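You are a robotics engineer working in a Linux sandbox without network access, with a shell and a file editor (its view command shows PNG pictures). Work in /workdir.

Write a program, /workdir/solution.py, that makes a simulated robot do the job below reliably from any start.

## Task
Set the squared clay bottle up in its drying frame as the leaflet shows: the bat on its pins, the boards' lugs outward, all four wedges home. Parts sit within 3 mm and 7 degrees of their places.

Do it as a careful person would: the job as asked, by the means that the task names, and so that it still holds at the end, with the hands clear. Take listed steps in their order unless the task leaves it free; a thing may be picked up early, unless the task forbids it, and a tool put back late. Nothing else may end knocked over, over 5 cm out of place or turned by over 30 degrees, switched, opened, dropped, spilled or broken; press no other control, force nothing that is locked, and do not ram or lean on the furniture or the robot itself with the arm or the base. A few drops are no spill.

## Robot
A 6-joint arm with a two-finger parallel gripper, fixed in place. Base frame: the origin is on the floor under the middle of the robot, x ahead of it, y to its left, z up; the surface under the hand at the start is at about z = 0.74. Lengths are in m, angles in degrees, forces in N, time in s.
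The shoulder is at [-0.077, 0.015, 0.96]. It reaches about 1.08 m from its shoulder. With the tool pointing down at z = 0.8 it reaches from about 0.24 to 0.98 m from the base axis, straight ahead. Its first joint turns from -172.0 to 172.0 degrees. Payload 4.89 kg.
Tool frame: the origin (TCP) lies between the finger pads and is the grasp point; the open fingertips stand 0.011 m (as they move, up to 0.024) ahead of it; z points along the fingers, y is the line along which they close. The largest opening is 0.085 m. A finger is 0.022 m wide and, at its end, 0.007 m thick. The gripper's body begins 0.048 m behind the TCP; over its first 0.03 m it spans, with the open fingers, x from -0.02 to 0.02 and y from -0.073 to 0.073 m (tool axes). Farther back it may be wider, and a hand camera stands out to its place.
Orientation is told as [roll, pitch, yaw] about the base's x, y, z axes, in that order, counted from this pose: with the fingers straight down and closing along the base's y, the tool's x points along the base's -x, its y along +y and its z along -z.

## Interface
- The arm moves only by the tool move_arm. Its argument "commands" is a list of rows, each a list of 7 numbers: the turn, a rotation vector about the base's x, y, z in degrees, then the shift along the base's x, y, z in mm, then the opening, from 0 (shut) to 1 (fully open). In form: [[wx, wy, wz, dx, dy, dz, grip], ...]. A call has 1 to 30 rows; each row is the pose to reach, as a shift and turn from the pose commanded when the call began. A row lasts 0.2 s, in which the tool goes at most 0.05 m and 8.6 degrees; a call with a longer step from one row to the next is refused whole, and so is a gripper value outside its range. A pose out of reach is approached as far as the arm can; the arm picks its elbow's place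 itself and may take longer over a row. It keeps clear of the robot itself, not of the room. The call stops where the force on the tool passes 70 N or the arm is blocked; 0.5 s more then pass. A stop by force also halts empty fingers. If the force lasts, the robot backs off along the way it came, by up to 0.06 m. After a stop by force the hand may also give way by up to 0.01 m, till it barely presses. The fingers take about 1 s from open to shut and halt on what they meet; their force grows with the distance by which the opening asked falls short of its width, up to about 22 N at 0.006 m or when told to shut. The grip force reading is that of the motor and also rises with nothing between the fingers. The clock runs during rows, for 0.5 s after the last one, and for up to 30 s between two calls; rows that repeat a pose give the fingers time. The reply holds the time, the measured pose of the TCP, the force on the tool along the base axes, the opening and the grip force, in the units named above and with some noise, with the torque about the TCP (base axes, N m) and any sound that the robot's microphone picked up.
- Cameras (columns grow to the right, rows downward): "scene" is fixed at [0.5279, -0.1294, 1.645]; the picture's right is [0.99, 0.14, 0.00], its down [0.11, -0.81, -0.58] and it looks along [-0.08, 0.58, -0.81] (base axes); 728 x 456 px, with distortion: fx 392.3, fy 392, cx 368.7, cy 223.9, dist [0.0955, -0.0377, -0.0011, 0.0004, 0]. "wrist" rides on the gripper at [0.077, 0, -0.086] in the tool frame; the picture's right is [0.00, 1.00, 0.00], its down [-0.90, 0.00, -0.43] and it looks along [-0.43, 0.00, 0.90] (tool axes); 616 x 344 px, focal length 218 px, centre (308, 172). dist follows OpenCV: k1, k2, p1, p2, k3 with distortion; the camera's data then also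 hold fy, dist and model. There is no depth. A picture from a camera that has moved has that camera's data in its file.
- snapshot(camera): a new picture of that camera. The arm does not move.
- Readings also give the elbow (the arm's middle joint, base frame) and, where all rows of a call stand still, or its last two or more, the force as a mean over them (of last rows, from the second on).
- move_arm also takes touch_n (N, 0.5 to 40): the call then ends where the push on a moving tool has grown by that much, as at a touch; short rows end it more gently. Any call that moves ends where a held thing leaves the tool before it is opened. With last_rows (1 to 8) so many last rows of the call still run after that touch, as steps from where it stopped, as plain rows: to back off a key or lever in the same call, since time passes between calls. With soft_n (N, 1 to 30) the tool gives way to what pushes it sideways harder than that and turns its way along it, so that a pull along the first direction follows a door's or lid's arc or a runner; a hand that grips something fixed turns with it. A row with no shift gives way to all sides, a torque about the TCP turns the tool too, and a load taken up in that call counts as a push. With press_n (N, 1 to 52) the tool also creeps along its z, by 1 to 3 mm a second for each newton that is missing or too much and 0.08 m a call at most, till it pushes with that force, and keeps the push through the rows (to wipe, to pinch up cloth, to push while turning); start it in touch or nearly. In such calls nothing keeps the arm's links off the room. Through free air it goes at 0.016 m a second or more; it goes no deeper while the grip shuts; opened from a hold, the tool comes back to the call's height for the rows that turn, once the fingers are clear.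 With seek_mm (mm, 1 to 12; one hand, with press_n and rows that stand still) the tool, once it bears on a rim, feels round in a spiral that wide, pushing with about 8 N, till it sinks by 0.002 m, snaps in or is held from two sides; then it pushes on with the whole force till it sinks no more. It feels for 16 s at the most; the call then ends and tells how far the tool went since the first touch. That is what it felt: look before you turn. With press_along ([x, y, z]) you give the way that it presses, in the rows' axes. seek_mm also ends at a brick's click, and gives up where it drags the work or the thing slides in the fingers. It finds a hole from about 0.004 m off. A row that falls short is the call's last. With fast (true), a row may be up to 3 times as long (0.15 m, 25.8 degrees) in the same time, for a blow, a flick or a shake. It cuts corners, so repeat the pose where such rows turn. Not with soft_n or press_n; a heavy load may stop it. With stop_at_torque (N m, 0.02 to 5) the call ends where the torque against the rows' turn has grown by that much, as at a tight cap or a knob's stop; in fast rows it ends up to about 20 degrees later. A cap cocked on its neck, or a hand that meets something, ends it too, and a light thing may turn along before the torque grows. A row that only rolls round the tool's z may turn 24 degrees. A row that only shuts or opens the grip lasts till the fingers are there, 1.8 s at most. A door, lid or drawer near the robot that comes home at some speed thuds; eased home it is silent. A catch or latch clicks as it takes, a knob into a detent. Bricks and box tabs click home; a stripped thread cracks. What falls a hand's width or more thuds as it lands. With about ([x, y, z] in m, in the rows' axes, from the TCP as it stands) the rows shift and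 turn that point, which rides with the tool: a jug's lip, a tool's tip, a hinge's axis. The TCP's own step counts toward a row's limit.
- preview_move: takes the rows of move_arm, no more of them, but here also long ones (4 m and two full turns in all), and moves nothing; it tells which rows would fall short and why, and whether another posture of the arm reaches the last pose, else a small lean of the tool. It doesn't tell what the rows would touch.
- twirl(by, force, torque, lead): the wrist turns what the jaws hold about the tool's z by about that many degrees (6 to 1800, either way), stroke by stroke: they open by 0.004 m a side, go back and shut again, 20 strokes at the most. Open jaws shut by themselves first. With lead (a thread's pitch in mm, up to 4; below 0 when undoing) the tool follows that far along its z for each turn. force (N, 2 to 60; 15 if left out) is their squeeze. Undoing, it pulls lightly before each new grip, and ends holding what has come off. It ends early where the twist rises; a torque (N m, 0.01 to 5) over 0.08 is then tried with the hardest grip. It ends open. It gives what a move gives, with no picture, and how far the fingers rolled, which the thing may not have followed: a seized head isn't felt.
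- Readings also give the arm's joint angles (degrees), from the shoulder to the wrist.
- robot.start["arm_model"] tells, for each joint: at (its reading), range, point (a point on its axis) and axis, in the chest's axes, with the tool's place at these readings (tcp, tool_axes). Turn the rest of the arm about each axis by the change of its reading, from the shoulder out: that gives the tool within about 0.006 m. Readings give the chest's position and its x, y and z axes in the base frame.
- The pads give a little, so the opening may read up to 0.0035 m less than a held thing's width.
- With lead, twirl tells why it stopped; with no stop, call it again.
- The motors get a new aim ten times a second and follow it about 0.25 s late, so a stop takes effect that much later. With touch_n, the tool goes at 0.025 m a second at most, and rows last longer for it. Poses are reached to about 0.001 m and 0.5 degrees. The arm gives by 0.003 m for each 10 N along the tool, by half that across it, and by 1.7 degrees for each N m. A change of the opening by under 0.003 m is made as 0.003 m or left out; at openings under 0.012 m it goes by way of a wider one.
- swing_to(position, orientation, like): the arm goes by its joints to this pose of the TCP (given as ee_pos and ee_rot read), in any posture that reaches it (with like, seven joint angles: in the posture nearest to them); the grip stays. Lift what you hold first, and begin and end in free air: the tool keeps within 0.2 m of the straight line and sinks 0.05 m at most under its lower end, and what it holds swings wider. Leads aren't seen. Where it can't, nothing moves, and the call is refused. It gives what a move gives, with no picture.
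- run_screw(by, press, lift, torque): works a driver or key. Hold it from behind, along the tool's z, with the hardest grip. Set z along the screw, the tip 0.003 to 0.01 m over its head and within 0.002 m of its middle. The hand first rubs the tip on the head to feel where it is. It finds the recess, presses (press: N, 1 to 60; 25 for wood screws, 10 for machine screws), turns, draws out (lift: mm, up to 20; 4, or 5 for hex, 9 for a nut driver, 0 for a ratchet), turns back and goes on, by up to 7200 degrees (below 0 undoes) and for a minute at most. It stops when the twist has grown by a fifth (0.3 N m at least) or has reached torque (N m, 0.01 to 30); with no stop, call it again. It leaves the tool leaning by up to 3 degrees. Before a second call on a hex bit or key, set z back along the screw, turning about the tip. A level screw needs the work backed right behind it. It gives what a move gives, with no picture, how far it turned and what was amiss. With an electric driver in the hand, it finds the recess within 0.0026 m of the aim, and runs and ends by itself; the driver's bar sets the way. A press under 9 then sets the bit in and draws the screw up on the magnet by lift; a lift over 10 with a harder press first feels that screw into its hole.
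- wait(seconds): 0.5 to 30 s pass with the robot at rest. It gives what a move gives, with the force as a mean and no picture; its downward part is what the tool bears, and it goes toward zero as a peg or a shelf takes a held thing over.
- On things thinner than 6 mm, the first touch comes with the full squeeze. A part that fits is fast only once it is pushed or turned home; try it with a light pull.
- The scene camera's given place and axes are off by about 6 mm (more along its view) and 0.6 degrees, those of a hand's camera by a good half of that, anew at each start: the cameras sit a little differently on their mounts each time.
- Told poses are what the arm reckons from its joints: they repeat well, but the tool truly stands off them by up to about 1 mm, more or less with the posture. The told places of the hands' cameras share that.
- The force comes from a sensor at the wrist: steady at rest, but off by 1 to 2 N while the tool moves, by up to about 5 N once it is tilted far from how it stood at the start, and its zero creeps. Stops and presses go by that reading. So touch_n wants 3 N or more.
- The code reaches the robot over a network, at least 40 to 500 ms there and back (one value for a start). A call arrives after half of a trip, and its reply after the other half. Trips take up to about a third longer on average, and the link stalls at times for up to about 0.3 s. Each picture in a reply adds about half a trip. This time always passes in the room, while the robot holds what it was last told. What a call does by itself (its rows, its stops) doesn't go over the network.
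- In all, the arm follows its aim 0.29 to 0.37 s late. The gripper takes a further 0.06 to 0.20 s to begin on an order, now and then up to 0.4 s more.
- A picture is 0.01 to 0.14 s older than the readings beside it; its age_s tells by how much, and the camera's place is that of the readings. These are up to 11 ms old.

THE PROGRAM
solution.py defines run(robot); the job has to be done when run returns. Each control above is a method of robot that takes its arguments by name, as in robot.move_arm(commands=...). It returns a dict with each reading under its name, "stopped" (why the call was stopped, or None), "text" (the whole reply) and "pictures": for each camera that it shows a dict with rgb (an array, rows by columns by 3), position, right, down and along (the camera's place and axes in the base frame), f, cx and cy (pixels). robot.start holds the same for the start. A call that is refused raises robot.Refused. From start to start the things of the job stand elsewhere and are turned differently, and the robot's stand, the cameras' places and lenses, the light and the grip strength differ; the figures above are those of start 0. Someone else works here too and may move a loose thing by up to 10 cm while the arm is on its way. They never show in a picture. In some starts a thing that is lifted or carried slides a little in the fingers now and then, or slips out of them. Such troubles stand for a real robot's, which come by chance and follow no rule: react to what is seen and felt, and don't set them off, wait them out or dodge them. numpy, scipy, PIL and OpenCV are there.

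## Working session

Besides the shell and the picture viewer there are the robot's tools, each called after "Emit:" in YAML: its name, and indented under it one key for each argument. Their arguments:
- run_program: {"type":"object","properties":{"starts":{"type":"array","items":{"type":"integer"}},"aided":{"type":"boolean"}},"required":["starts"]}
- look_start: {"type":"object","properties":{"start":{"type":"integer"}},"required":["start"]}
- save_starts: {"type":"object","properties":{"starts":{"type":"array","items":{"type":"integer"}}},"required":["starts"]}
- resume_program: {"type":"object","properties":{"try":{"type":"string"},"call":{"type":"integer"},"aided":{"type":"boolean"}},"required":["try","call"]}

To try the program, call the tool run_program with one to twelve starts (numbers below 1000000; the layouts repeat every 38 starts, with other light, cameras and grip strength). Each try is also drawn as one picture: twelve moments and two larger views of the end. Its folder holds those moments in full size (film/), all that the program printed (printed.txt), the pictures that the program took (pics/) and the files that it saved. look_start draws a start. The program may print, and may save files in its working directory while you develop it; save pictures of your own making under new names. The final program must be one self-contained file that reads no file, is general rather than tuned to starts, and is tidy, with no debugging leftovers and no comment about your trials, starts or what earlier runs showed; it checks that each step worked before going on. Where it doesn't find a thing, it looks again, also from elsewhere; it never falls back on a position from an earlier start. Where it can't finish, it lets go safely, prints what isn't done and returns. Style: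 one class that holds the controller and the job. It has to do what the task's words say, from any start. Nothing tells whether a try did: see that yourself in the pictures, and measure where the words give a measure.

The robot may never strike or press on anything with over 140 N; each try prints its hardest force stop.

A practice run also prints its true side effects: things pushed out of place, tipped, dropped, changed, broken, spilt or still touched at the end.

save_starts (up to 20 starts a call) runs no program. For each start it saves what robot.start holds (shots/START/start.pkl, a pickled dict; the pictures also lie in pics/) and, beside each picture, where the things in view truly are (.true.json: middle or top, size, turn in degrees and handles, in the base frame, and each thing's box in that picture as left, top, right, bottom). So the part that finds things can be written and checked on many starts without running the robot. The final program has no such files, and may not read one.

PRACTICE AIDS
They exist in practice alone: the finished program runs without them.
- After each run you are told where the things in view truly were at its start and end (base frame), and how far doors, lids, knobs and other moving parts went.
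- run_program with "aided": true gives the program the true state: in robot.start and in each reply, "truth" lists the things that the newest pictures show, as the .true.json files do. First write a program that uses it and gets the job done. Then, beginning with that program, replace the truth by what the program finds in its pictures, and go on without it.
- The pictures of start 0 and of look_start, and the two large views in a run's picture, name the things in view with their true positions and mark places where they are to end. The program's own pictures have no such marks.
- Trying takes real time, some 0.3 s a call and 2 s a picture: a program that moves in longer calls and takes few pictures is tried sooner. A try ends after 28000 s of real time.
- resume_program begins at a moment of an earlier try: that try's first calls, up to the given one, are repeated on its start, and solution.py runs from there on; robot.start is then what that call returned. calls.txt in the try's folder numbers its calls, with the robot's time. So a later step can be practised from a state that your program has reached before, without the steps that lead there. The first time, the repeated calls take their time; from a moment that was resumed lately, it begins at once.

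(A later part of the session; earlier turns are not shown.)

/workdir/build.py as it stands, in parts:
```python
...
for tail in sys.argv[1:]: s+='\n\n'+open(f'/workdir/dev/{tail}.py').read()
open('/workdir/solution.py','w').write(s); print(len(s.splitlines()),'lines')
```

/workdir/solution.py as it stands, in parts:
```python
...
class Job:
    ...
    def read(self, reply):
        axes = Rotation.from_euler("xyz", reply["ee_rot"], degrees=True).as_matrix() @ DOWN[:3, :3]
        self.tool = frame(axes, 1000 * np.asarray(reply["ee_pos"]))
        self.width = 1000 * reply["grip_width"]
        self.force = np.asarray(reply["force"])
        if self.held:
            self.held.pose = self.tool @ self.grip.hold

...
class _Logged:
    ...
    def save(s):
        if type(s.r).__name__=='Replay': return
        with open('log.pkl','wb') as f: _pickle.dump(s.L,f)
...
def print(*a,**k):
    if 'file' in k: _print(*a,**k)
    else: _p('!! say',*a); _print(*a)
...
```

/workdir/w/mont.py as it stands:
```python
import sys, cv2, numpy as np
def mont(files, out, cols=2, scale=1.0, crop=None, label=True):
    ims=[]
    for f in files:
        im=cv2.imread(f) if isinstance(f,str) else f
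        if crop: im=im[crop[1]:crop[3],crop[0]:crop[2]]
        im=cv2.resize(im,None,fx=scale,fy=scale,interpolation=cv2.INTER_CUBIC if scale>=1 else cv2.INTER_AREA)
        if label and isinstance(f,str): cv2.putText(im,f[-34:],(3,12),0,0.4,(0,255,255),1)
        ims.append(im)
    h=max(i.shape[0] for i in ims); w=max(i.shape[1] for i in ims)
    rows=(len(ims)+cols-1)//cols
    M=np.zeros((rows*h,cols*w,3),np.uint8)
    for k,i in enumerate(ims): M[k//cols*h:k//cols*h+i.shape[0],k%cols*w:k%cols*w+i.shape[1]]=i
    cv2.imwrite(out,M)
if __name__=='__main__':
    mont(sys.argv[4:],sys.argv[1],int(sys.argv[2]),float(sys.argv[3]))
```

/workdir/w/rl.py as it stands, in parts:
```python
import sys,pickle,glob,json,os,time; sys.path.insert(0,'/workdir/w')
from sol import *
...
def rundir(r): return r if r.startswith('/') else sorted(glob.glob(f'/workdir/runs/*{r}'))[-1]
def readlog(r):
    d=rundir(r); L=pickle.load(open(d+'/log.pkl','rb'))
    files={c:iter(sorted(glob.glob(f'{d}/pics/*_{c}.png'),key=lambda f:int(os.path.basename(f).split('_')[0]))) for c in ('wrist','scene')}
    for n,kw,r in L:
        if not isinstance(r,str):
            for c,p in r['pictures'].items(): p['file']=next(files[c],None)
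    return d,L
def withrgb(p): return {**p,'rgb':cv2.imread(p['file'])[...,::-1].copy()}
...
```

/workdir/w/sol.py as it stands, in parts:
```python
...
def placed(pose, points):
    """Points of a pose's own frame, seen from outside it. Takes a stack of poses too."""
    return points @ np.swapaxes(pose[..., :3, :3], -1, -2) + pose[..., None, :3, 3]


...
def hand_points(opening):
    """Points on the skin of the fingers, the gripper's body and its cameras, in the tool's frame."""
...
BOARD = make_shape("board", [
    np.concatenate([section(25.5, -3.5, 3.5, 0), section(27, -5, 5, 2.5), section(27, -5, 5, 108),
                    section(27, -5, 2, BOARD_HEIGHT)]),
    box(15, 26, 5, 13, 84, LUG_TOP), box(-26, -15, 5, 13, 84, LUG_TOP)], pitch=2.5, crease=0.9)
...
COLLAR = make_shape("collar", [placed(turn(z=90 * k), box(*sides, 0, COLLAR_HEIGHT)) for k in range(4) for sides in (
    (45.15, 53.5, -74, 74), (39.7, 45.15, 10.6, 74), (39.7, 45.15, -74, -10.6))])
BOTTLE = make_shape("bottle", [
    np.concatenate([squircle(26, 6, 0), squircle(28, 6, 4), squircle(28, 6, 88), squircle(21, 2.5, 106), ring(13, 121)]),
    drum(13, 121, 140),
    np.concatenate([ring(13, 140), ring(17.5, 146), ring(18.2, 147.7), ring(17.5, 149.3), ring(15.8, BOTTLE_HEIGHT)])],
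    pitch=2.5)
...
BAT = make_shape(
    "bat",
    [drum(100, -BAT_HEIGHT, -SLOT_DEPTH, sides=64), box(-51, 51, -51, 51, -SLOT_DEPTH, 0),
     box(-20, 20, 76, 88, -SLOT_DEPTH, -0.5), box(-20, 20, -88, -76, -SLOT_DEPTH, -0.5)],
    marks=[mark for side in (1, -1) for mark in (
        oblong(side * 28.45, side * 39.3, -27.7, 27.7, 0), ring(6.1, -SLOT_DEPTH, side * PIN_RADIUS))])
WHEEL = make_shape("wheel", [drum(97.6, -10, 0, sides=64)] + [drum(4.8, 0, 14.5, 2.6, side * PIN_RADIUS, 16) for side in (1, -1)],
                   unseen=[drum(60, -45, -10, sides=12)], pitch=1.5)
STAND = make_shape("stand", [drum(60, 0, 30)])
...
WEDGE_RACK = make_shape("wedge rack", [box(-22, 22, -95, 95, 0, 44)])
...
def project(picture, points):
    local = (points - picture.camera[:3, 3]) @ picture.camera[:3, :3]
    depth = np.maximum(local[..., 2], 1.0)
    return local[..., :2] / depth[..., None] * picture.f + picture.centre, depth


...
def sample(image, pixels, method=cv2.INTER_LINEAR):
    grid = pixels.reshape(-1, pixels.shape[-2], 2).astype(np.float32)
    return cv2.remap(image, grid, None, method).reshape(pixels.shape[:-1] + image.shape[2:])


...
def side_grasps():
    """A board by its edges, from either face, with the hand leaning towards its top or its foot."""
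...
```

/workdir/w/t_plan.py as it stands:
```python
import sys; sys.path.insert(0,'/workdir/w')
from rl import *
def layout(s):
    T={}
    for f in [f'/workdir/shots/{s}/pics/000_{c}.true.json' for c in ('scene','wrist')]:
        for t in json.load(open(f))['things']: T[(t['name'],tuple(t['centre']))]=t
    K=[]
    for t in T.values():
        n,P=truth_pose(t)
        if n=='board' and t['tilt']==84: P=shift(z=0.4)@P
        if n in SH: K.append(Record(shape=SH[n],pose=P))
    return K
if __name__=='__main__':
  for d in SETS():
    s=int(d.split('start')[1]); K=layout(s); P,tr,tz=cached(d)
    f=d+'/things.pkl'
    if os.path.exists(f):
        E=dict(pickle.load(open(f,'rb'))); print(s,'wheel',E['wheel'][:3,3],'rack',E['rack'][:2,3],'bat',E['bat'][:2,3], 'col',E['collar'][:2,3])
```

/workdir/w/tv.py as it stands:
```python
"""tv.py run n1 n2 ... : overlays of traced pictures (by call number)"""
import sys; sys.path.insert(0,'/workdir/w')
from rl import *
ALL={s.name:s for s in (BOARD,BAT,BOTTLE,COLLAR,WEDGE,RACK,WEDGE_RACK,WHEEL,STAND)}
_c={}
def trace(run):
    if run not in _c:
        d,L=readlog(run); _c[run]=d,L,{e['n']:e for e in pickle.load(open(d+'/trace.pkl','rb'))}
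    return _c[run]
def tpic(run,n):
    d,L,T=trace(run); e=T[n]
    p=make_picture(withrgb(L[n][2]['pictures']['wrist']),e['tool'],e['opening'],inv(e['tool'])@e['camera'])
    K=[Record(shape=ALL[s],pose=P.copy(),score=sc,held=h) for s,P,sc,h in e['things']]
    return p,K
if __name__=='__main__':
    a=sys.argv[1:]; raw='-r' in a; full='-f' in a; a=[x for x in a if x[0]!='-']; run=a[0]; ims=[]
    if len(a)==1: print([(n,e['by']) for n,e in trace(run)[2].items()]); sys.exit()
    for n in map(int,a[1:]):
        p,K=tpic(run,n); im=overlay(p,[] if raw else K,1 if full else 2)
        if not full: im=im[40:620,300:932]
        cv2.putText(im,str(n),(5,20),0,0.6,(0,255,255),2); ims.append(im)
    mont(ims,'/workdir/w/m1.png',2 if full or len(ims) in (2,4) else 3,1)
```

```bash
cd /workdir && cat > w/replay.py <<'E'
"""replay.py run [stop] [-own] : runs the current (or the run's own) program on the logged replies; leaves Job in J"""
import sys,os,pickle,resource; sys.path.insert(0,'/workdir/w')
from rl import readlog,withrgb,rundir
class Stop(BaseException): pass
class Replay:
    class Refused(Exception): pass
    def __init__(s,run,stop=10**9,verbose=False):
        s.d,s.L=readlog(run); s.i=0; s.stop=min(stop,len(s.L)-1); s.start=s._r(0); s.v=verbose; s.rss=0
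    def _r(s,i):
        r=s.L[i][2]; return {**r,'pictures':{c:withrgb(p) for c,p in r['pictures'].items() if p.get('file')}}
    def __getattr__(s,name):
        def call(**kw):
            s.i+=1
            m=resource.getrusage(resource.RUSAGE_SELF).ru_maxrss//1024
            if s.v and m>s.rss+20: print('call',s.i,'rss',m); s.rss=m
            if s.i>s.stop or s.L[s.i][0]!=name: print('stop at',s.i,name); raise Stop
            return s._r(s.i)
        return call
def replay(run,stop=10**9,own=False,verbose=False):
    g={'__name__':'solution'}; os.makedirs('/tmp/rp',exist_ok=True); os.chdir('/tmp/rp')
    f=rundir(run)+'/solution.py' if own else '/workdir/solution.py'
    exec(compile(open(f).read(),f,'exec'),g)
    init=g['Job'].__init__
    def keep(self,robot): g['J']=self; init(self,robot)
    g['Job'].__init__=keep
    try: g['run'](Replay(run,stop,verbose))
    except Stop: pass
    os.chdir('/workdir'); return g
if __name__=='__main__':
    a=[x for x in sys.argv[1:] if x[0]!='-']; replay(a[0],int(a[1]) if a[1:] else 10**9,'-own' in sys.argv,True)
E
time python w/replay.py 017_start30 | uniq | head -30; cut -c1-220 runs/017_start30/trace.txt | sed -n 2,20p
```

```text
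call 1 rss 113
call 15 rss 134
call 27 rss 155
call 29 rss 308
call 54 rss 435
Trying again: the board sits too badly in the fingers.
Giving up: too much has gone wrong. Not done: board 1, board 2, bottle, board 3, board 4, collar, wedge 1, wedge 2, wedge 3, wedge 4.
[28 t51] ===== bat
[33 t86] refit True bat[352, 725, 783] 0.61 L0 t0 moved (0.2 -0.1 0.2 | 0.0 0.0 0.0)
[33 t86] take bat cost 1.2 to wheel grasp (0.0 0.0 13.4 | 127.3 127.3 0.0) out 1
[36 t92]   there 0.64 n527 of 0.61 
[38 t98]   there 0.70 n445 of 0.61 
[41 t101]   hold 0.74 change (0.1 0.5 -0.5 | 0.0 -0.1 0.0) w56.4 Fz -3.7 
[41 t101]   put wheel (0.0 0.0 27.0 | 0.0 0.0 0.0)
[43 t104]   hold 0.73 change (0.0 0.0 -0.0 | -0.0 -0.0 0.0) w56.4 Fz -2.5 anchor 0.00 0.0d/0.0 
[45 t107]   hold 0.73 change (0.0 0.0 -0.0 | -0.0 0.0 -0.0) w56.4 Fz -2.0 anchor 0.00 0.0d/0.0 
[47 t113]   feel () left 4.1 
[53 t124] confirm bat 0.2d/0.4 s0.62  
[53 t124] ===== board 1
[59 t175] refit True board[500, 376, 746] 0.54 L84 t84 moved (-0.1 0.0 -0.0 | 0.0 0.2 -0.0)
[59 t175] take board cost 3.8 to !! table grasp (0.0 -12.5 65.2 | -54.3 -54.3 -77.6) out 1
[63 t194]   there 0.74 n156 of 0.54 
[65 t199]   there 0.86 n97 of 0.54 
[68 t202]      slid? 0.83 1 (0.2 -5.7 0.8 | -3.3 -0.3 0.3) vs same 0.45 px 7.6
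[70 t203]      slid? 0.83 1 (0.2 -5.1 0.8 | -3.0 -0.2 0.3) vs same 0.48 px 6.8
[70 t203]      slid? 0.87 2 (0.1 -5.3 0.8 | -3.1 -0.2 0.4) vs same 0.69 px 7.6
real	1m3.723s
user	1m38.079s
sys	0m1.069s
```

```bash
cd /workdir && cut -c1-220 runs/017_start30/trace.txt | sed -n 21,25p; head -1 runs/017_start30/trace.txt | cut -c1-700; for s in 14 15 4; do echo == $s; grep '!!' runs/017_start$s/trace.txt | cut -c1-200; done
```

```text
[70 t203]   hold 0.87 change (0.1 -5.3 0.8 | -3.1 -0.2 0.5) w54.0 Fz -1.5 !! SLID
[70 t203] !! say Trying again: the board sits too badly in the fingers.
[70 t203] !! set aside 0
[70 t203] !! say Trying again: the board sits too badly in the fingers.
[70 t203] !! set aside 1
[28 t51] found wheel[480, 552, 768] 0.51 L0 t0, bat[353, 724, 783] 0.61 L0 t0, bottle[685, 185, 815] 0.45 L0 t0, collar[711, 580, 748] 0.52 L0 t0, board rack[759, 330, 753] 0.65 L0 t0, board[500, 376, 746] 0.67 L169 t84, board[633, 328, 746] 0.62 L283 t84, board[402, 406, 746] 0.62 L127 t84, board[846, 468, 746] 0.54 L129 t84, wedge[80, 768, 777] 0.38 L0 t0, wedge[189, 861, 777] 0.35 L0 t0, wedge[153, 830, 777] 0.34 L0 t0, wedge[116, 799, 777] 0.33 L0 t0, stand[353, 724, 755] 0.00 L0 t0, wedge rack[140, 819, 760] 0.44 L0 t0 | missing []
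== 14
[97 t243]   hold 0.54 change (0.5 0.4 -6.8 | 0.1 -0.3 -0.1) w54.1 Fz 0.5 anchor 0.71 0.0d/0.2 !! SLID
[122 t305]   hold 0.75 change (-0.2 1.1 -5.7 | -0.4 0.2 0.4) w54.1 Fz 0.1 !! SLID
[153 t379]   hold 0.66 change (0.5 0.7 -3.2 | -0.0 -0.3 -0.2) w54.1 Fz 0.5 anchor 0.63 0.0d/0.2 !! SLID
[187 t455]   feel () left 11.9 !!
[189 t458]   feel () left 12.0 !!
[191 t462]   feel () left 12.0 !!
[193 t468]   feel () left 12.1 !!
[195 t482]   feel () left 11.8 !!
[197 t503]   feel () left 11.9 !!
[199 t535]   feel () left 12.6 !!
[201 t590]   feel () left 12.3 !!
[203 t594]   feel () left 12.4 !!
[205 t597]   feel () left 12.9 !!
[206 t599]   feel (6.0,) left 7.2 !!
[207 t601]   feel () left 13.2 !!
[208 t602] !! say Trying again: the bottle doesn't go in.
[208 t602] !! set aside 0
[217 t621]   hold 0.52 change (-0.9 1.0 -6.4 | 0.4 0.3 -0.1) w30.4 Fz -3.2 !! SLID
[287 t910] !! lose board[745, 243, 849] 0.57 L77 t0
[287 t910] !! say Trying again: the board slipped out of the fingers.
[287 t910] !! search [745. 243. 770.]
[326 t1012] take board cost 6.9 to !! table grasp (0.0 -12.5 79.2 | -54.3 54.3 77.6) out 1
[363 t1099]   hold 0.73 change (-1.7 -3.6 -3.0 | -1.5 1.3 0.7) w54.1 Fz 1.6 anchor 0.67 0.0d/0.1 !! SLID
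[367 t1108]   feel () left 19.5 !!
[369 t1114]   feel () left 19.5 !!
[371 t1119]   feel () left 19.4 !!
[373 t1124]   feel () left 19.6 !!
[375 t1129]   feel () left 19.5 !!
[377 t1135]   feel () left 20.9 !!
[379 t1140]   feel () left 20.6 !!
[381 t1146]   feel () left 20.8 !!
[383 t1151]   feel () left 21.2 !!
[385 t1157]   feel () left 20.8 !!
[387 t1163]   feel () left 20.1 !!
[388 t1165] !! say Trying again: the board doesn't go in.
[388 t1165] !! set aside 0
[396 t1178]   feel () left 20.8 !!
[398 t1183]   feel () left 20.6 !!
[400 t1188]   feel () left 21.1 !!
[402 t1192]   feel () left 20.9 !!
[404 t1197]   feel () left 20.6 !!
[406 t1202]   feel () left 21.0 !!
[408 t1208]   feel () left 20.5 !!
[410 t1214]   feel () left 20.9 !!
[412 t1219]   feel () left 20.7 !!
[414 t1225]   feel () left 21.1 !!
[416 t1231]   feel () left 20.3 !!
[417 t1233] !! say Trying again: the board doesn't go in.
[417 t1233] !! set aside 1
[422 t1244]   hold 0.64 change (-2.1 17.6 -8.2 | 7.4 1.3 0.4) w54.1 Fz 0.8 !! SLID
[423 t1247] !! lose board[767, 26, 761] 0.72 L161 t81
[423 t1247] !! say Trying again: the board slipped out of the fingers.
[423 t1247] !! search [767.  26. 770.]
[451 t1402]   hold 0.85 change (1.9 0.7 -7.4 | -0.5 -1.3 -0.8) w54.1 Fz 1.0 anchor 0.81 0.0d/0.1 !! SLID
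[478 t1469]   hold 0.71 change (-0.1 2.8 -6.9 | 1.4 0.1 -0.3) w54.1 Fz 0.5 anchor 0.61 0.0d/0.2 !! SLID
[506 t1537]   hold 0.71 change (-0.0 0.5 -5.4 | 3.9 0.3 0.0) w14.0 Fz -0.1 anchor 0.72 0.0d/0.1 !! SLID
[621 t1823]   hold 0.67 change (0.0 -1.9 -6.5 | 1.9 0.1 0.2) w28.1 Fz 0.1 anchor 0.66 0.0d/0.2 !! SLID
[642 t1879] !! say The drying frame is set up.
== 15
[225 t669]   hold 0.65 change (0.4 -2.7 -2.0 | -2.0 -0.3 0.1) w54.0 Fz -0.5 anchor 0.59 0.0d/0.1 !! SLID
[269 t846] !! lose board[710, 349, 851] 0.56 L59 t0
[269 t846] !! say Trying again: the board slipped out of the fingers.
[269 t846] !! search [710. 349. 770.]
[476 t1436] !! say The drying frame is set up.
== 4
[93 t241] !! lose board[580, 70, 792] 0.67 L163 t84
[93 t241] !! say Trying again: the board slipped out of the fingers.
[93 t241] !! search [580.  70. 770.]
[112 t306] !! lose board[592, 61, 792] 0.66 L163 t84
[112 t306] !! say Trying again: the board slipped out of the fingers.
[112 t306] !! search [592.  61. 770.]
```

```bash
cd /workdir; awk -F'[][ ]' '$2>=280 && $2<=366' runs/017_start14/trace.txt | cut -c1-190; python w/tv.py 017_start14 | tr ')' '\n' | grep -E '\((3[4-9][0-9]|42[0-9])' | tr '\n' ' '
```

```text
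[283 t900]   there 0.51 n184 of 0.57 
[285 t906]   there 0.51 n185 of 0.57 
[287 t910] !! lose board[745, 243, 849] 0.57 L77 t0
[287 t910] !! say Trying again: the board slipped out of the fingers.
[287 t910] !! search [745. 243. 770.]
[293 t924] found board[746, 243, 806] 0.57 L40 t0 | missing []
[293 t924] ===== board 3
[299 t943] refit True board[746, 243, 806] 0.53 L69 t0 moved (-0.0 0.0 0.0 | 0.0 0.0 -0.1)
[299 t943] take board cost 4.0 to bat grasp (0.0 14.1 112.9 | 117.6 117.6 -18.6) out 1
[303 t956]   there 0.51 n184 of 0.53 
[305 t962]   there 0.52 n185 of 0.53 
[308 t967]   hold 0.52 change (0.2 0.1 -0.3 | 0.0 -0.1 0.1) w54.1 Fz 0.2 
[308 t967]   put bat (-0.0 -33.9 -18.0 | 0.0 0.0 180.0)
[311 t976]   hold 0.63 change (0.1 0.1 -0.1 | 0.0 -0.0 0.0) w54.1 Fz 0.5 anchor 0.66 0.0d/0.1 
[313 t980]   hold 0.66 change (0.0 0.0 -0.0 | -0.0 -0.0 -0.1) w54.1 Fz 0.8 anchor 0.64 0.0d/0.2 
[315 t988]   feel () left 4.9 
[321 t1000] confirm bat 0.3d/0.6 s0.65  
[321 t1000] confirm board 3 0.1d/0.2 s0.52  
[321 t1000] ===== board 4
[326 t1012] refit True board[815, 545, 746] 0.73 L135 t84 moved (0.4 0.1 0.4 | -0.0 -0.2 0.0)
[326 t1012] take board cost 6.9 to !! table grasp (0.0 -12.5 79.2 | -54.3 54.3 77.6) out 1
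[329 t1023]   there 0.79 n182 of 0.73 
[331 t1028]   there 0.69 n160 of 0.73 
[334 t1033]   hold 0.69 change (0.2 0.4 -0.0 | 0.1 -0.2 -0.1) w54.1 Fz 0.4 
[334 t1033]   put floor (581.7 330.2 744.7 | -14.2 -113.4 125.1)
[337 t1041]   hold 0.66 change (0.0 0.1 0.0 | 0.0 -0.0 0.0) w54.1 Fz 0.9 
[339 t1045]   hold 0.69 change (0.0 0.0 -0.0 | 0.0 -0.0 -0.0) w54.1 Fz -0.1 
[341 t1050]   feel () left 3.4 
[343 t1054] ===== board 4
[348 t1066] refit True board[567, 273, 746] 0.72 L161 t84 moved (0.1 0.2 0.8 | 0.0 -0.1 0.0)
[348 t1066] take board cost 1.3 to board rack grasp (0.0 -12.6 83.4 | -94.2 -94.2 -49.0) out 1
[351 t1073]   there 0.78 n162 of 0.72 
[353 t1079]   there 0.59 n84 of 0.72 
[356 t1084]      slid? 0.79 1 (-1.3 1.3 -3.6 | -0.2 1.0 0.3) vs same 0.58 px 3.9
[358 t1086]      slid? 0.70 1 (-1.0 1.3 -3.3 | -0.1 0.7 -0.1) vs same 0.50 px 3.3
[358 t1086]   hold 0.59 change (1.3 0.4 -0.1 | 0.2 -1.0 -0.5) w54.1 Fz -1.0 
[358 t1086]   put board rack (0.0 -26.0 8.0 | 0.0 0.0 180.0)
[361 t1096]      slid? 0.84 1 (-1.8 -3.6 -3.0 | -1.5 1.3 0.7) vs same 0.11 px 6.3
[363 t1099]      slid? 0.78 1 (-1.7 -5.5 -2.9 | -2.4 1.3 0.5) vs same 0.19 px 8.0
[363 t1099]      slid? 0.73 2 (-1.8 -3.6 -3.0 | -1.5 1.3 0.7) vs same 0.34 px 4.9
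[363 t1099]   hold 0.73 change (-1.7 -3.6 -3.0 | -1.5 1.3 0.7) w54.1 Fz 1.6 anchor 0.67 0.0d/0.1 !! SLID
[365 t1103]   hold 0.70 change (-0.1 -0.1 0.0 | -0.0 0.0 0.0) w54.1 Fz 1.9 anchor 0.80 0.0d/0.1 
, (345, 'refit' , (348, 'refit' , (351, 'has_moved' , (353, 'has_moved' , (356, 'check_hold' , (358, 'check_hold' , (361, 'check_hold' , (363, 'check_hold' , (365, 'check_hold' , (390, 'check_hold' , (392, 'check_hold' , (394, 'check_hold' , (420, 'check_hold' , (422, 'check_hold' , (426, 'add_missing' , (428, 'add_missing' 
```

```bash
cd /workdir && python w/tv.py 017_start14 356 361 363 365 390 394
```

```text
(no output)
```

View /workdir/w/m1.png

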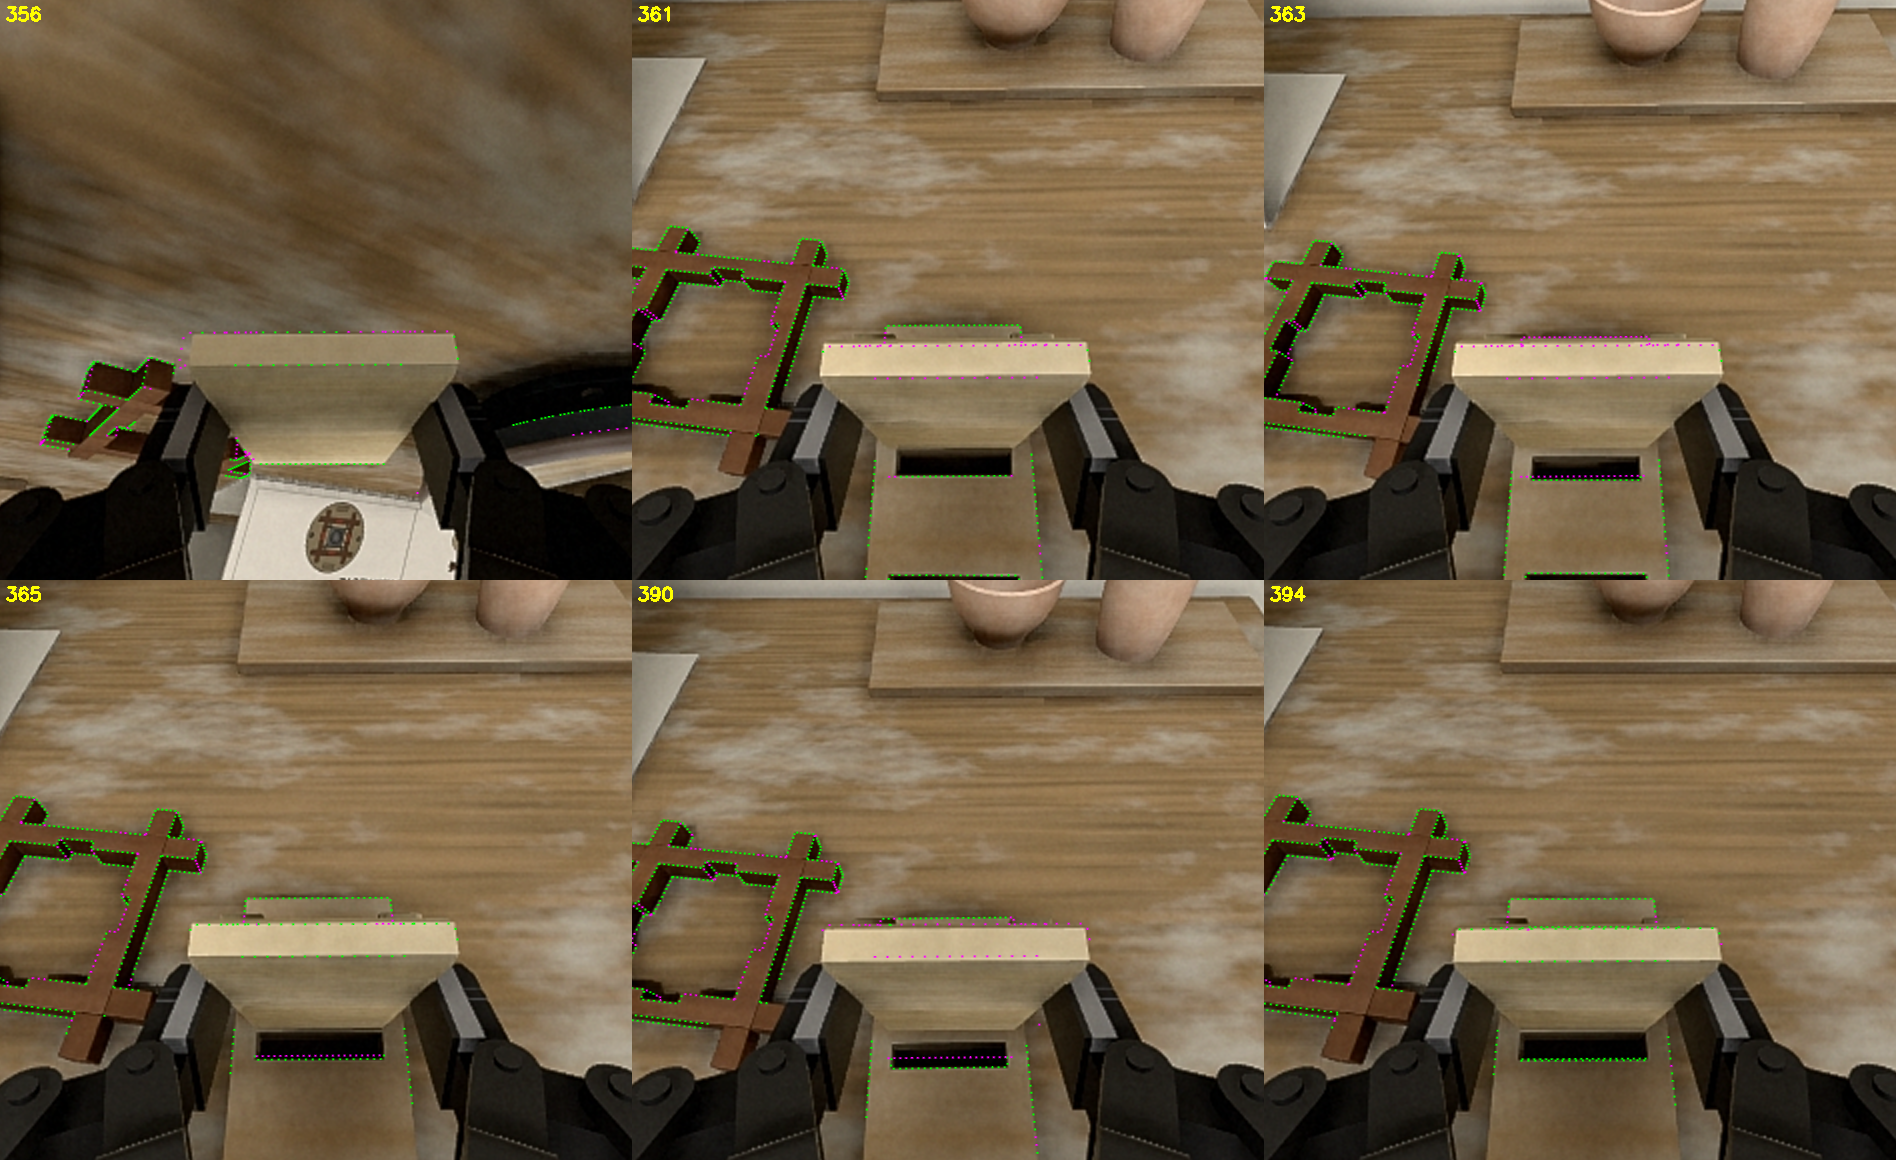

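```bash
cd /workdir && awk -F'[][ ]' '$2>=84 && $2<=132' runs/017_start4/trace.txt | cut -c1-170; echo; awk -F'[][ ]' '$2>=168 && $2<=186' runs/017_start14/trace.txt | cut -c1-170; python w/tv.py 017_start14 | tr ')' '\n' | grep -E '\((1[78][0-9]|21[0-9])' | tr '\n' ' '
```

```text
[86 t224] refit True board[580, 70, 747] 0.67 L163 t84 moved (-0.0 -0.1 0.2 | 0.0 0.0 -0.0)
[86 t224] take board cost 1.2 to board rack grasp (0.0 -12.6 83.4 | -94.2 94.2 49.0) out 1
[89 t231]   there 0.77 n156 of 0.67 
[91 t237]   there 0.77 n151 of 0.67 
[93 t241] !! lose board[580, 70, 792] 0.67 L163 t84
[93 t241] !! say Trying again: the board slipped out of the fingers.
[93 t241] !! search [580.  70. 770.]
[100 t267] found board[592, 61, 746] 0.69 L141 t84 | missing []
[100 t267] ===== board 2
[105 t288] refit True board[592, 61, 746] 0.66 L163 t84 moved (-0.1 0.0 0.1 | 0.0 0.1 -0.0)
[105 t288] take board cost 1.3 to board rack grasp (0.0 -12.6 83.4 | -94.2 94.2 49.0) out 1
[108 t297]   there 0.76 n156 of 0.66 
[110 t302]   there 0.77 n153 of 0.66 
[112 t306] !! lose board[592, 61, 792] 0.66 L163 t84
[112 t306] !! say Trying again: the board slipped out of the fingers.
[112 t306] !! search [592.  61. 770.]
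[119 t322] found board[596, 60, 746] 0.69 L122 t84 | missing []
[119 t322] ===== board 2
[124 t344] refit True board[596, 60, 747] 0.67 L165 t84 moved (-0.2 -0.0 0.2 | 0.0 0.1 -0.0)
[124 t344] take board cost 1.3 to board rack grasp (0.0 -12.6 83.4 | -94.2 94.2 49.0) out 1
[127 t352]   there 0.77 n156 of 0.67 
[129 t358]   there 0.78 n154 of 0.67 
[132 t362]   hold 0.67 change (0.2 -0.2 -0.1 | -0.1 -0.2 0.1) w54.1 Fz -0.5 
[132 t362]   put board rack (0.0 26.0 8.0 | 0.0 0.0 180.0)

[169 t416]   there 0.47 n188 of 0.52 
[171 t422]   there 0.51 n240 of 0.52 
[174 t426]   hold 0.54 change (0.6 0.9 -0.0 | 0.3 -0.2 0.9) w31.2 Fz -2.4 
[174 t426]   put bat (-0.3 0.3 0.0 | 0.0 0.0 180.0)
[177 t433]      slid? 0.44 1 (0.5 -1.0 -0.2 | -0.5 -0.3 5.3) vs same 0.35 px 3.3
[177 t433]   hold 0.42 change (-0.1 -0.1 -0.1 | -0.0 0.0 0.9) w30.4 Fz -2.3 anchor 0.68 0.0d/0.3 
[178 t438]   feel () left 5.8 
[179 t438]      slid? 0.47 1 (-1.2 0.7 -5.5 | 0.2 0.1 3.0) vs same 0.31 px 7.9
[181 t441]   hold 0.37 change (-1.3 0.1 0.1 | 0.0 0.5 2.3) w30.4 Fz -2.5 anchor 0.56 0.0d/0.0 
[182 t445]   feel () left 4.8 
[183 t445]      slid? 0.53 1 (-2.0 1.2 8.4 | -0.7 -0.9 -1.6) vs same 0.41 px 3.9
[185 t447]      slid? 0.55 1 (-3.3 1.2 4.2 | -0.2 0.4 -0.3) vs same 0.41 px 3.1
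[185 t447]   hold 0.42 change (-0.2 0.1 0.1 | 0.1 0.1 2.4) w30.4 Fz -2.3 anchor 0.61 0.0d/0.2 
[186 t453]   feel (6.0,) left 4.5 
, (171, 'has_moved' , (174, 'check_hold' , (177, 'check_hold' , (179, 'check_hold' , (181, 'check_hold' , (183, 'check_hold' , (185, 'check_hold' , (211, 'check_hold' , (213, 'check_hold' , (215, 'check_hold' , (217, 'check_hold' 
```

```bash
cd /workdir && python w/tv.py 017_start14 174 177 179 181 185 217
```

```text
(no output)
```

View /workdir/w/m1.png

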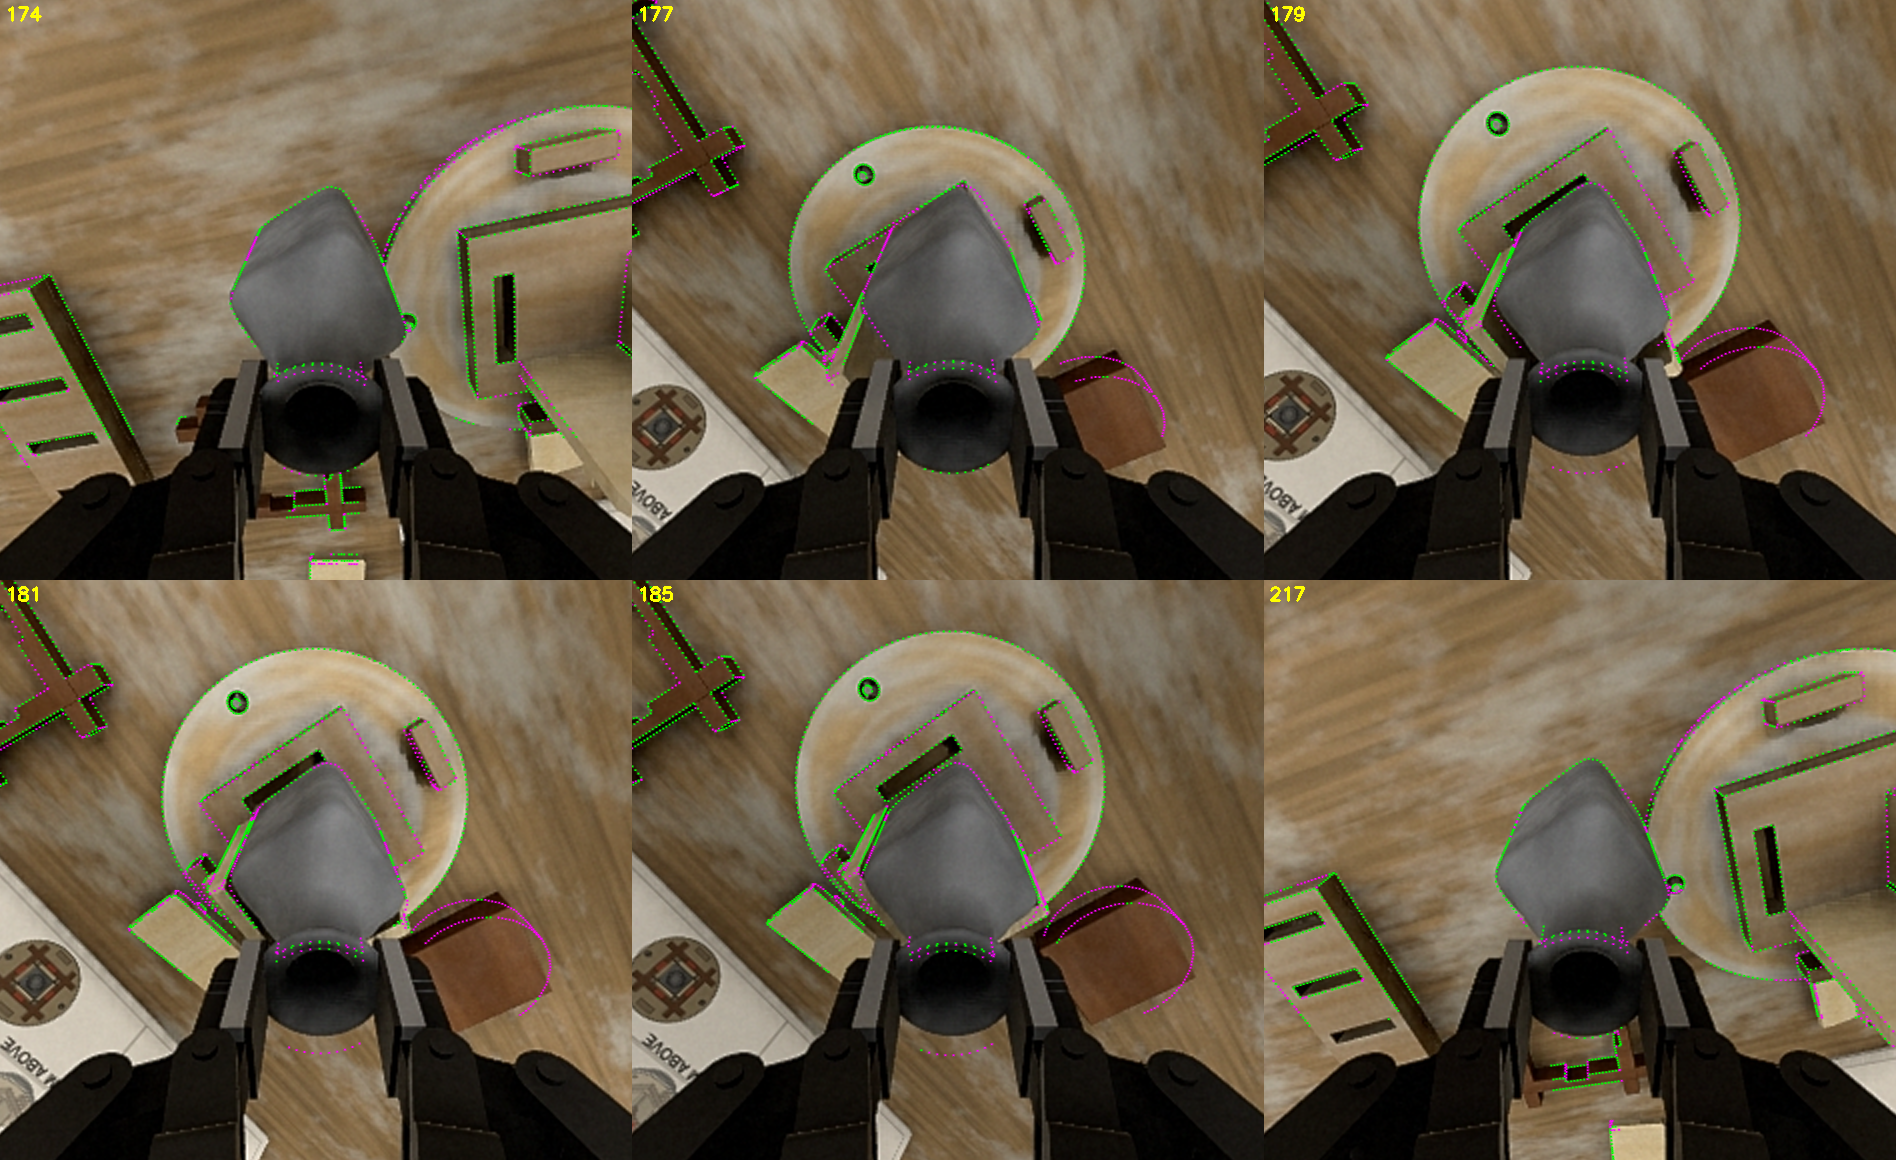

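```bash
cd /workdir
python - <<'E'
import cProfile,pstats,sys,io
sys.argv=['x','30']; sys.path.insert(0,'w')
pr=cProfile.Profile(); pr.enable()
exec(open('w/t_plan2.py').read())
pr.disable(); s=io.StringIO(); pstats.Stats(pr,stream=s).sort_stats('tottime').print_stats(9); print('\n'.join(l[:130] for l in s.getvalue().splitlines()[4:18]))
print(len(hand_points(64)),len(side_grasps()),[len(s.planes) for s in (BAT,WHEEL,BOTTLE,BOARD,COLLAR,STAND)])
E
```

```text
30 42 R4.9(l45 s56 r7) 3 R5.6(l53 s100 r13) 4 1 R2.7(l25 s55 r0) 4 R7.3(l25 s38 r7) 4 2 3 5 3 3

   ncalls  tottime  percall  cumtime  percall filename:lineno(function)
   335036   15.615    0.000   15.615    0.000 {method 'reduce' of 'numpy.ufunc' objects}
     7079    9.671    0.001   36.165    0.005 /workdir/w/sol.py:800(gaps)
    12087    3.105    0.000    3.105    0.000 {method 'reduceat' of 'numpy.ufunc' objects}
    12087    2.424    0.000    5.623    0.000 /workdir/w/sol.py:190(depth_in)
   171082    1.889    0.000    2.188    0.000 /workdir/w/sol.py:39(placed)
     6742    1.229    0.000    1.664    0.000 /workdir/w/sol.py:790(look_up)
     4301    0.670    0.000    1.771    0.000 /workdir/w/sol.py:85(posture)
     3865    0.530    0.000   20.819    0.005 /workdir/w/sol.py:935(placing_costs)


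539 2758 [84, 116, 282, 23, 72, 26]
```

```bash
cd /workdir && grep -n 'wedge 4' -A3 runs/017_start15/trace.txt | cut -c1-150 | head -5; python - <<'E'
import sys; sys.path.insert(0,'w')
from tv import *
d,L,T=trace('017_start15'); ns=[n for n in T if 445<=n<=462]; print(ns); ims=[]
for n in ns[:4]:
    p,K=tpic('017_start15',n); r=[k for k in K if k.shape is WEDGE_RACK][0]
    y,x=np.meshgrid(np.arange(-110,110,.2),np.arange(-35,35,.2)); g=placed(r.pose,np.stack([x,y,0*x+44],-1).reshape(-1,3)).reshape(x.shape+(3,)).astype(np.float32)
    im=np.ascontiguousarray(sample(p.rgb,project(p,g)[0],cv2.INTER_CUBIC)[...,::-1]); im=np.clip(im*1.3,0,255).astype(np.uint8)
    for yy in (-72,-24,24,72):
        cv2.rectangle(im,(int((yy+110)*5),125),(int((yy+5.7+110)*5),225),(0,255,0),1)
    ims.append(im)
mont(ims,'/workdir/w/m1.png',2,1)
E
```

```text
189:[440 t1284] ===== wedge 4
190-[445 t1297] refit True wedge[177, 941, 777] 0.53 L0 t0 moved (0.3 0.4 -0.0 | -0.0 0.0 0.1)
191-[445 t1297] take wedge cost 8.8 to collar grasp (0.0 17.9 27.0 | 121.0 121.0 -12.7) out 1
192-[448 t1303]   there 0.58 n99 of 0.53 
--
[445, 448, 450, 453, 456, 458]
```

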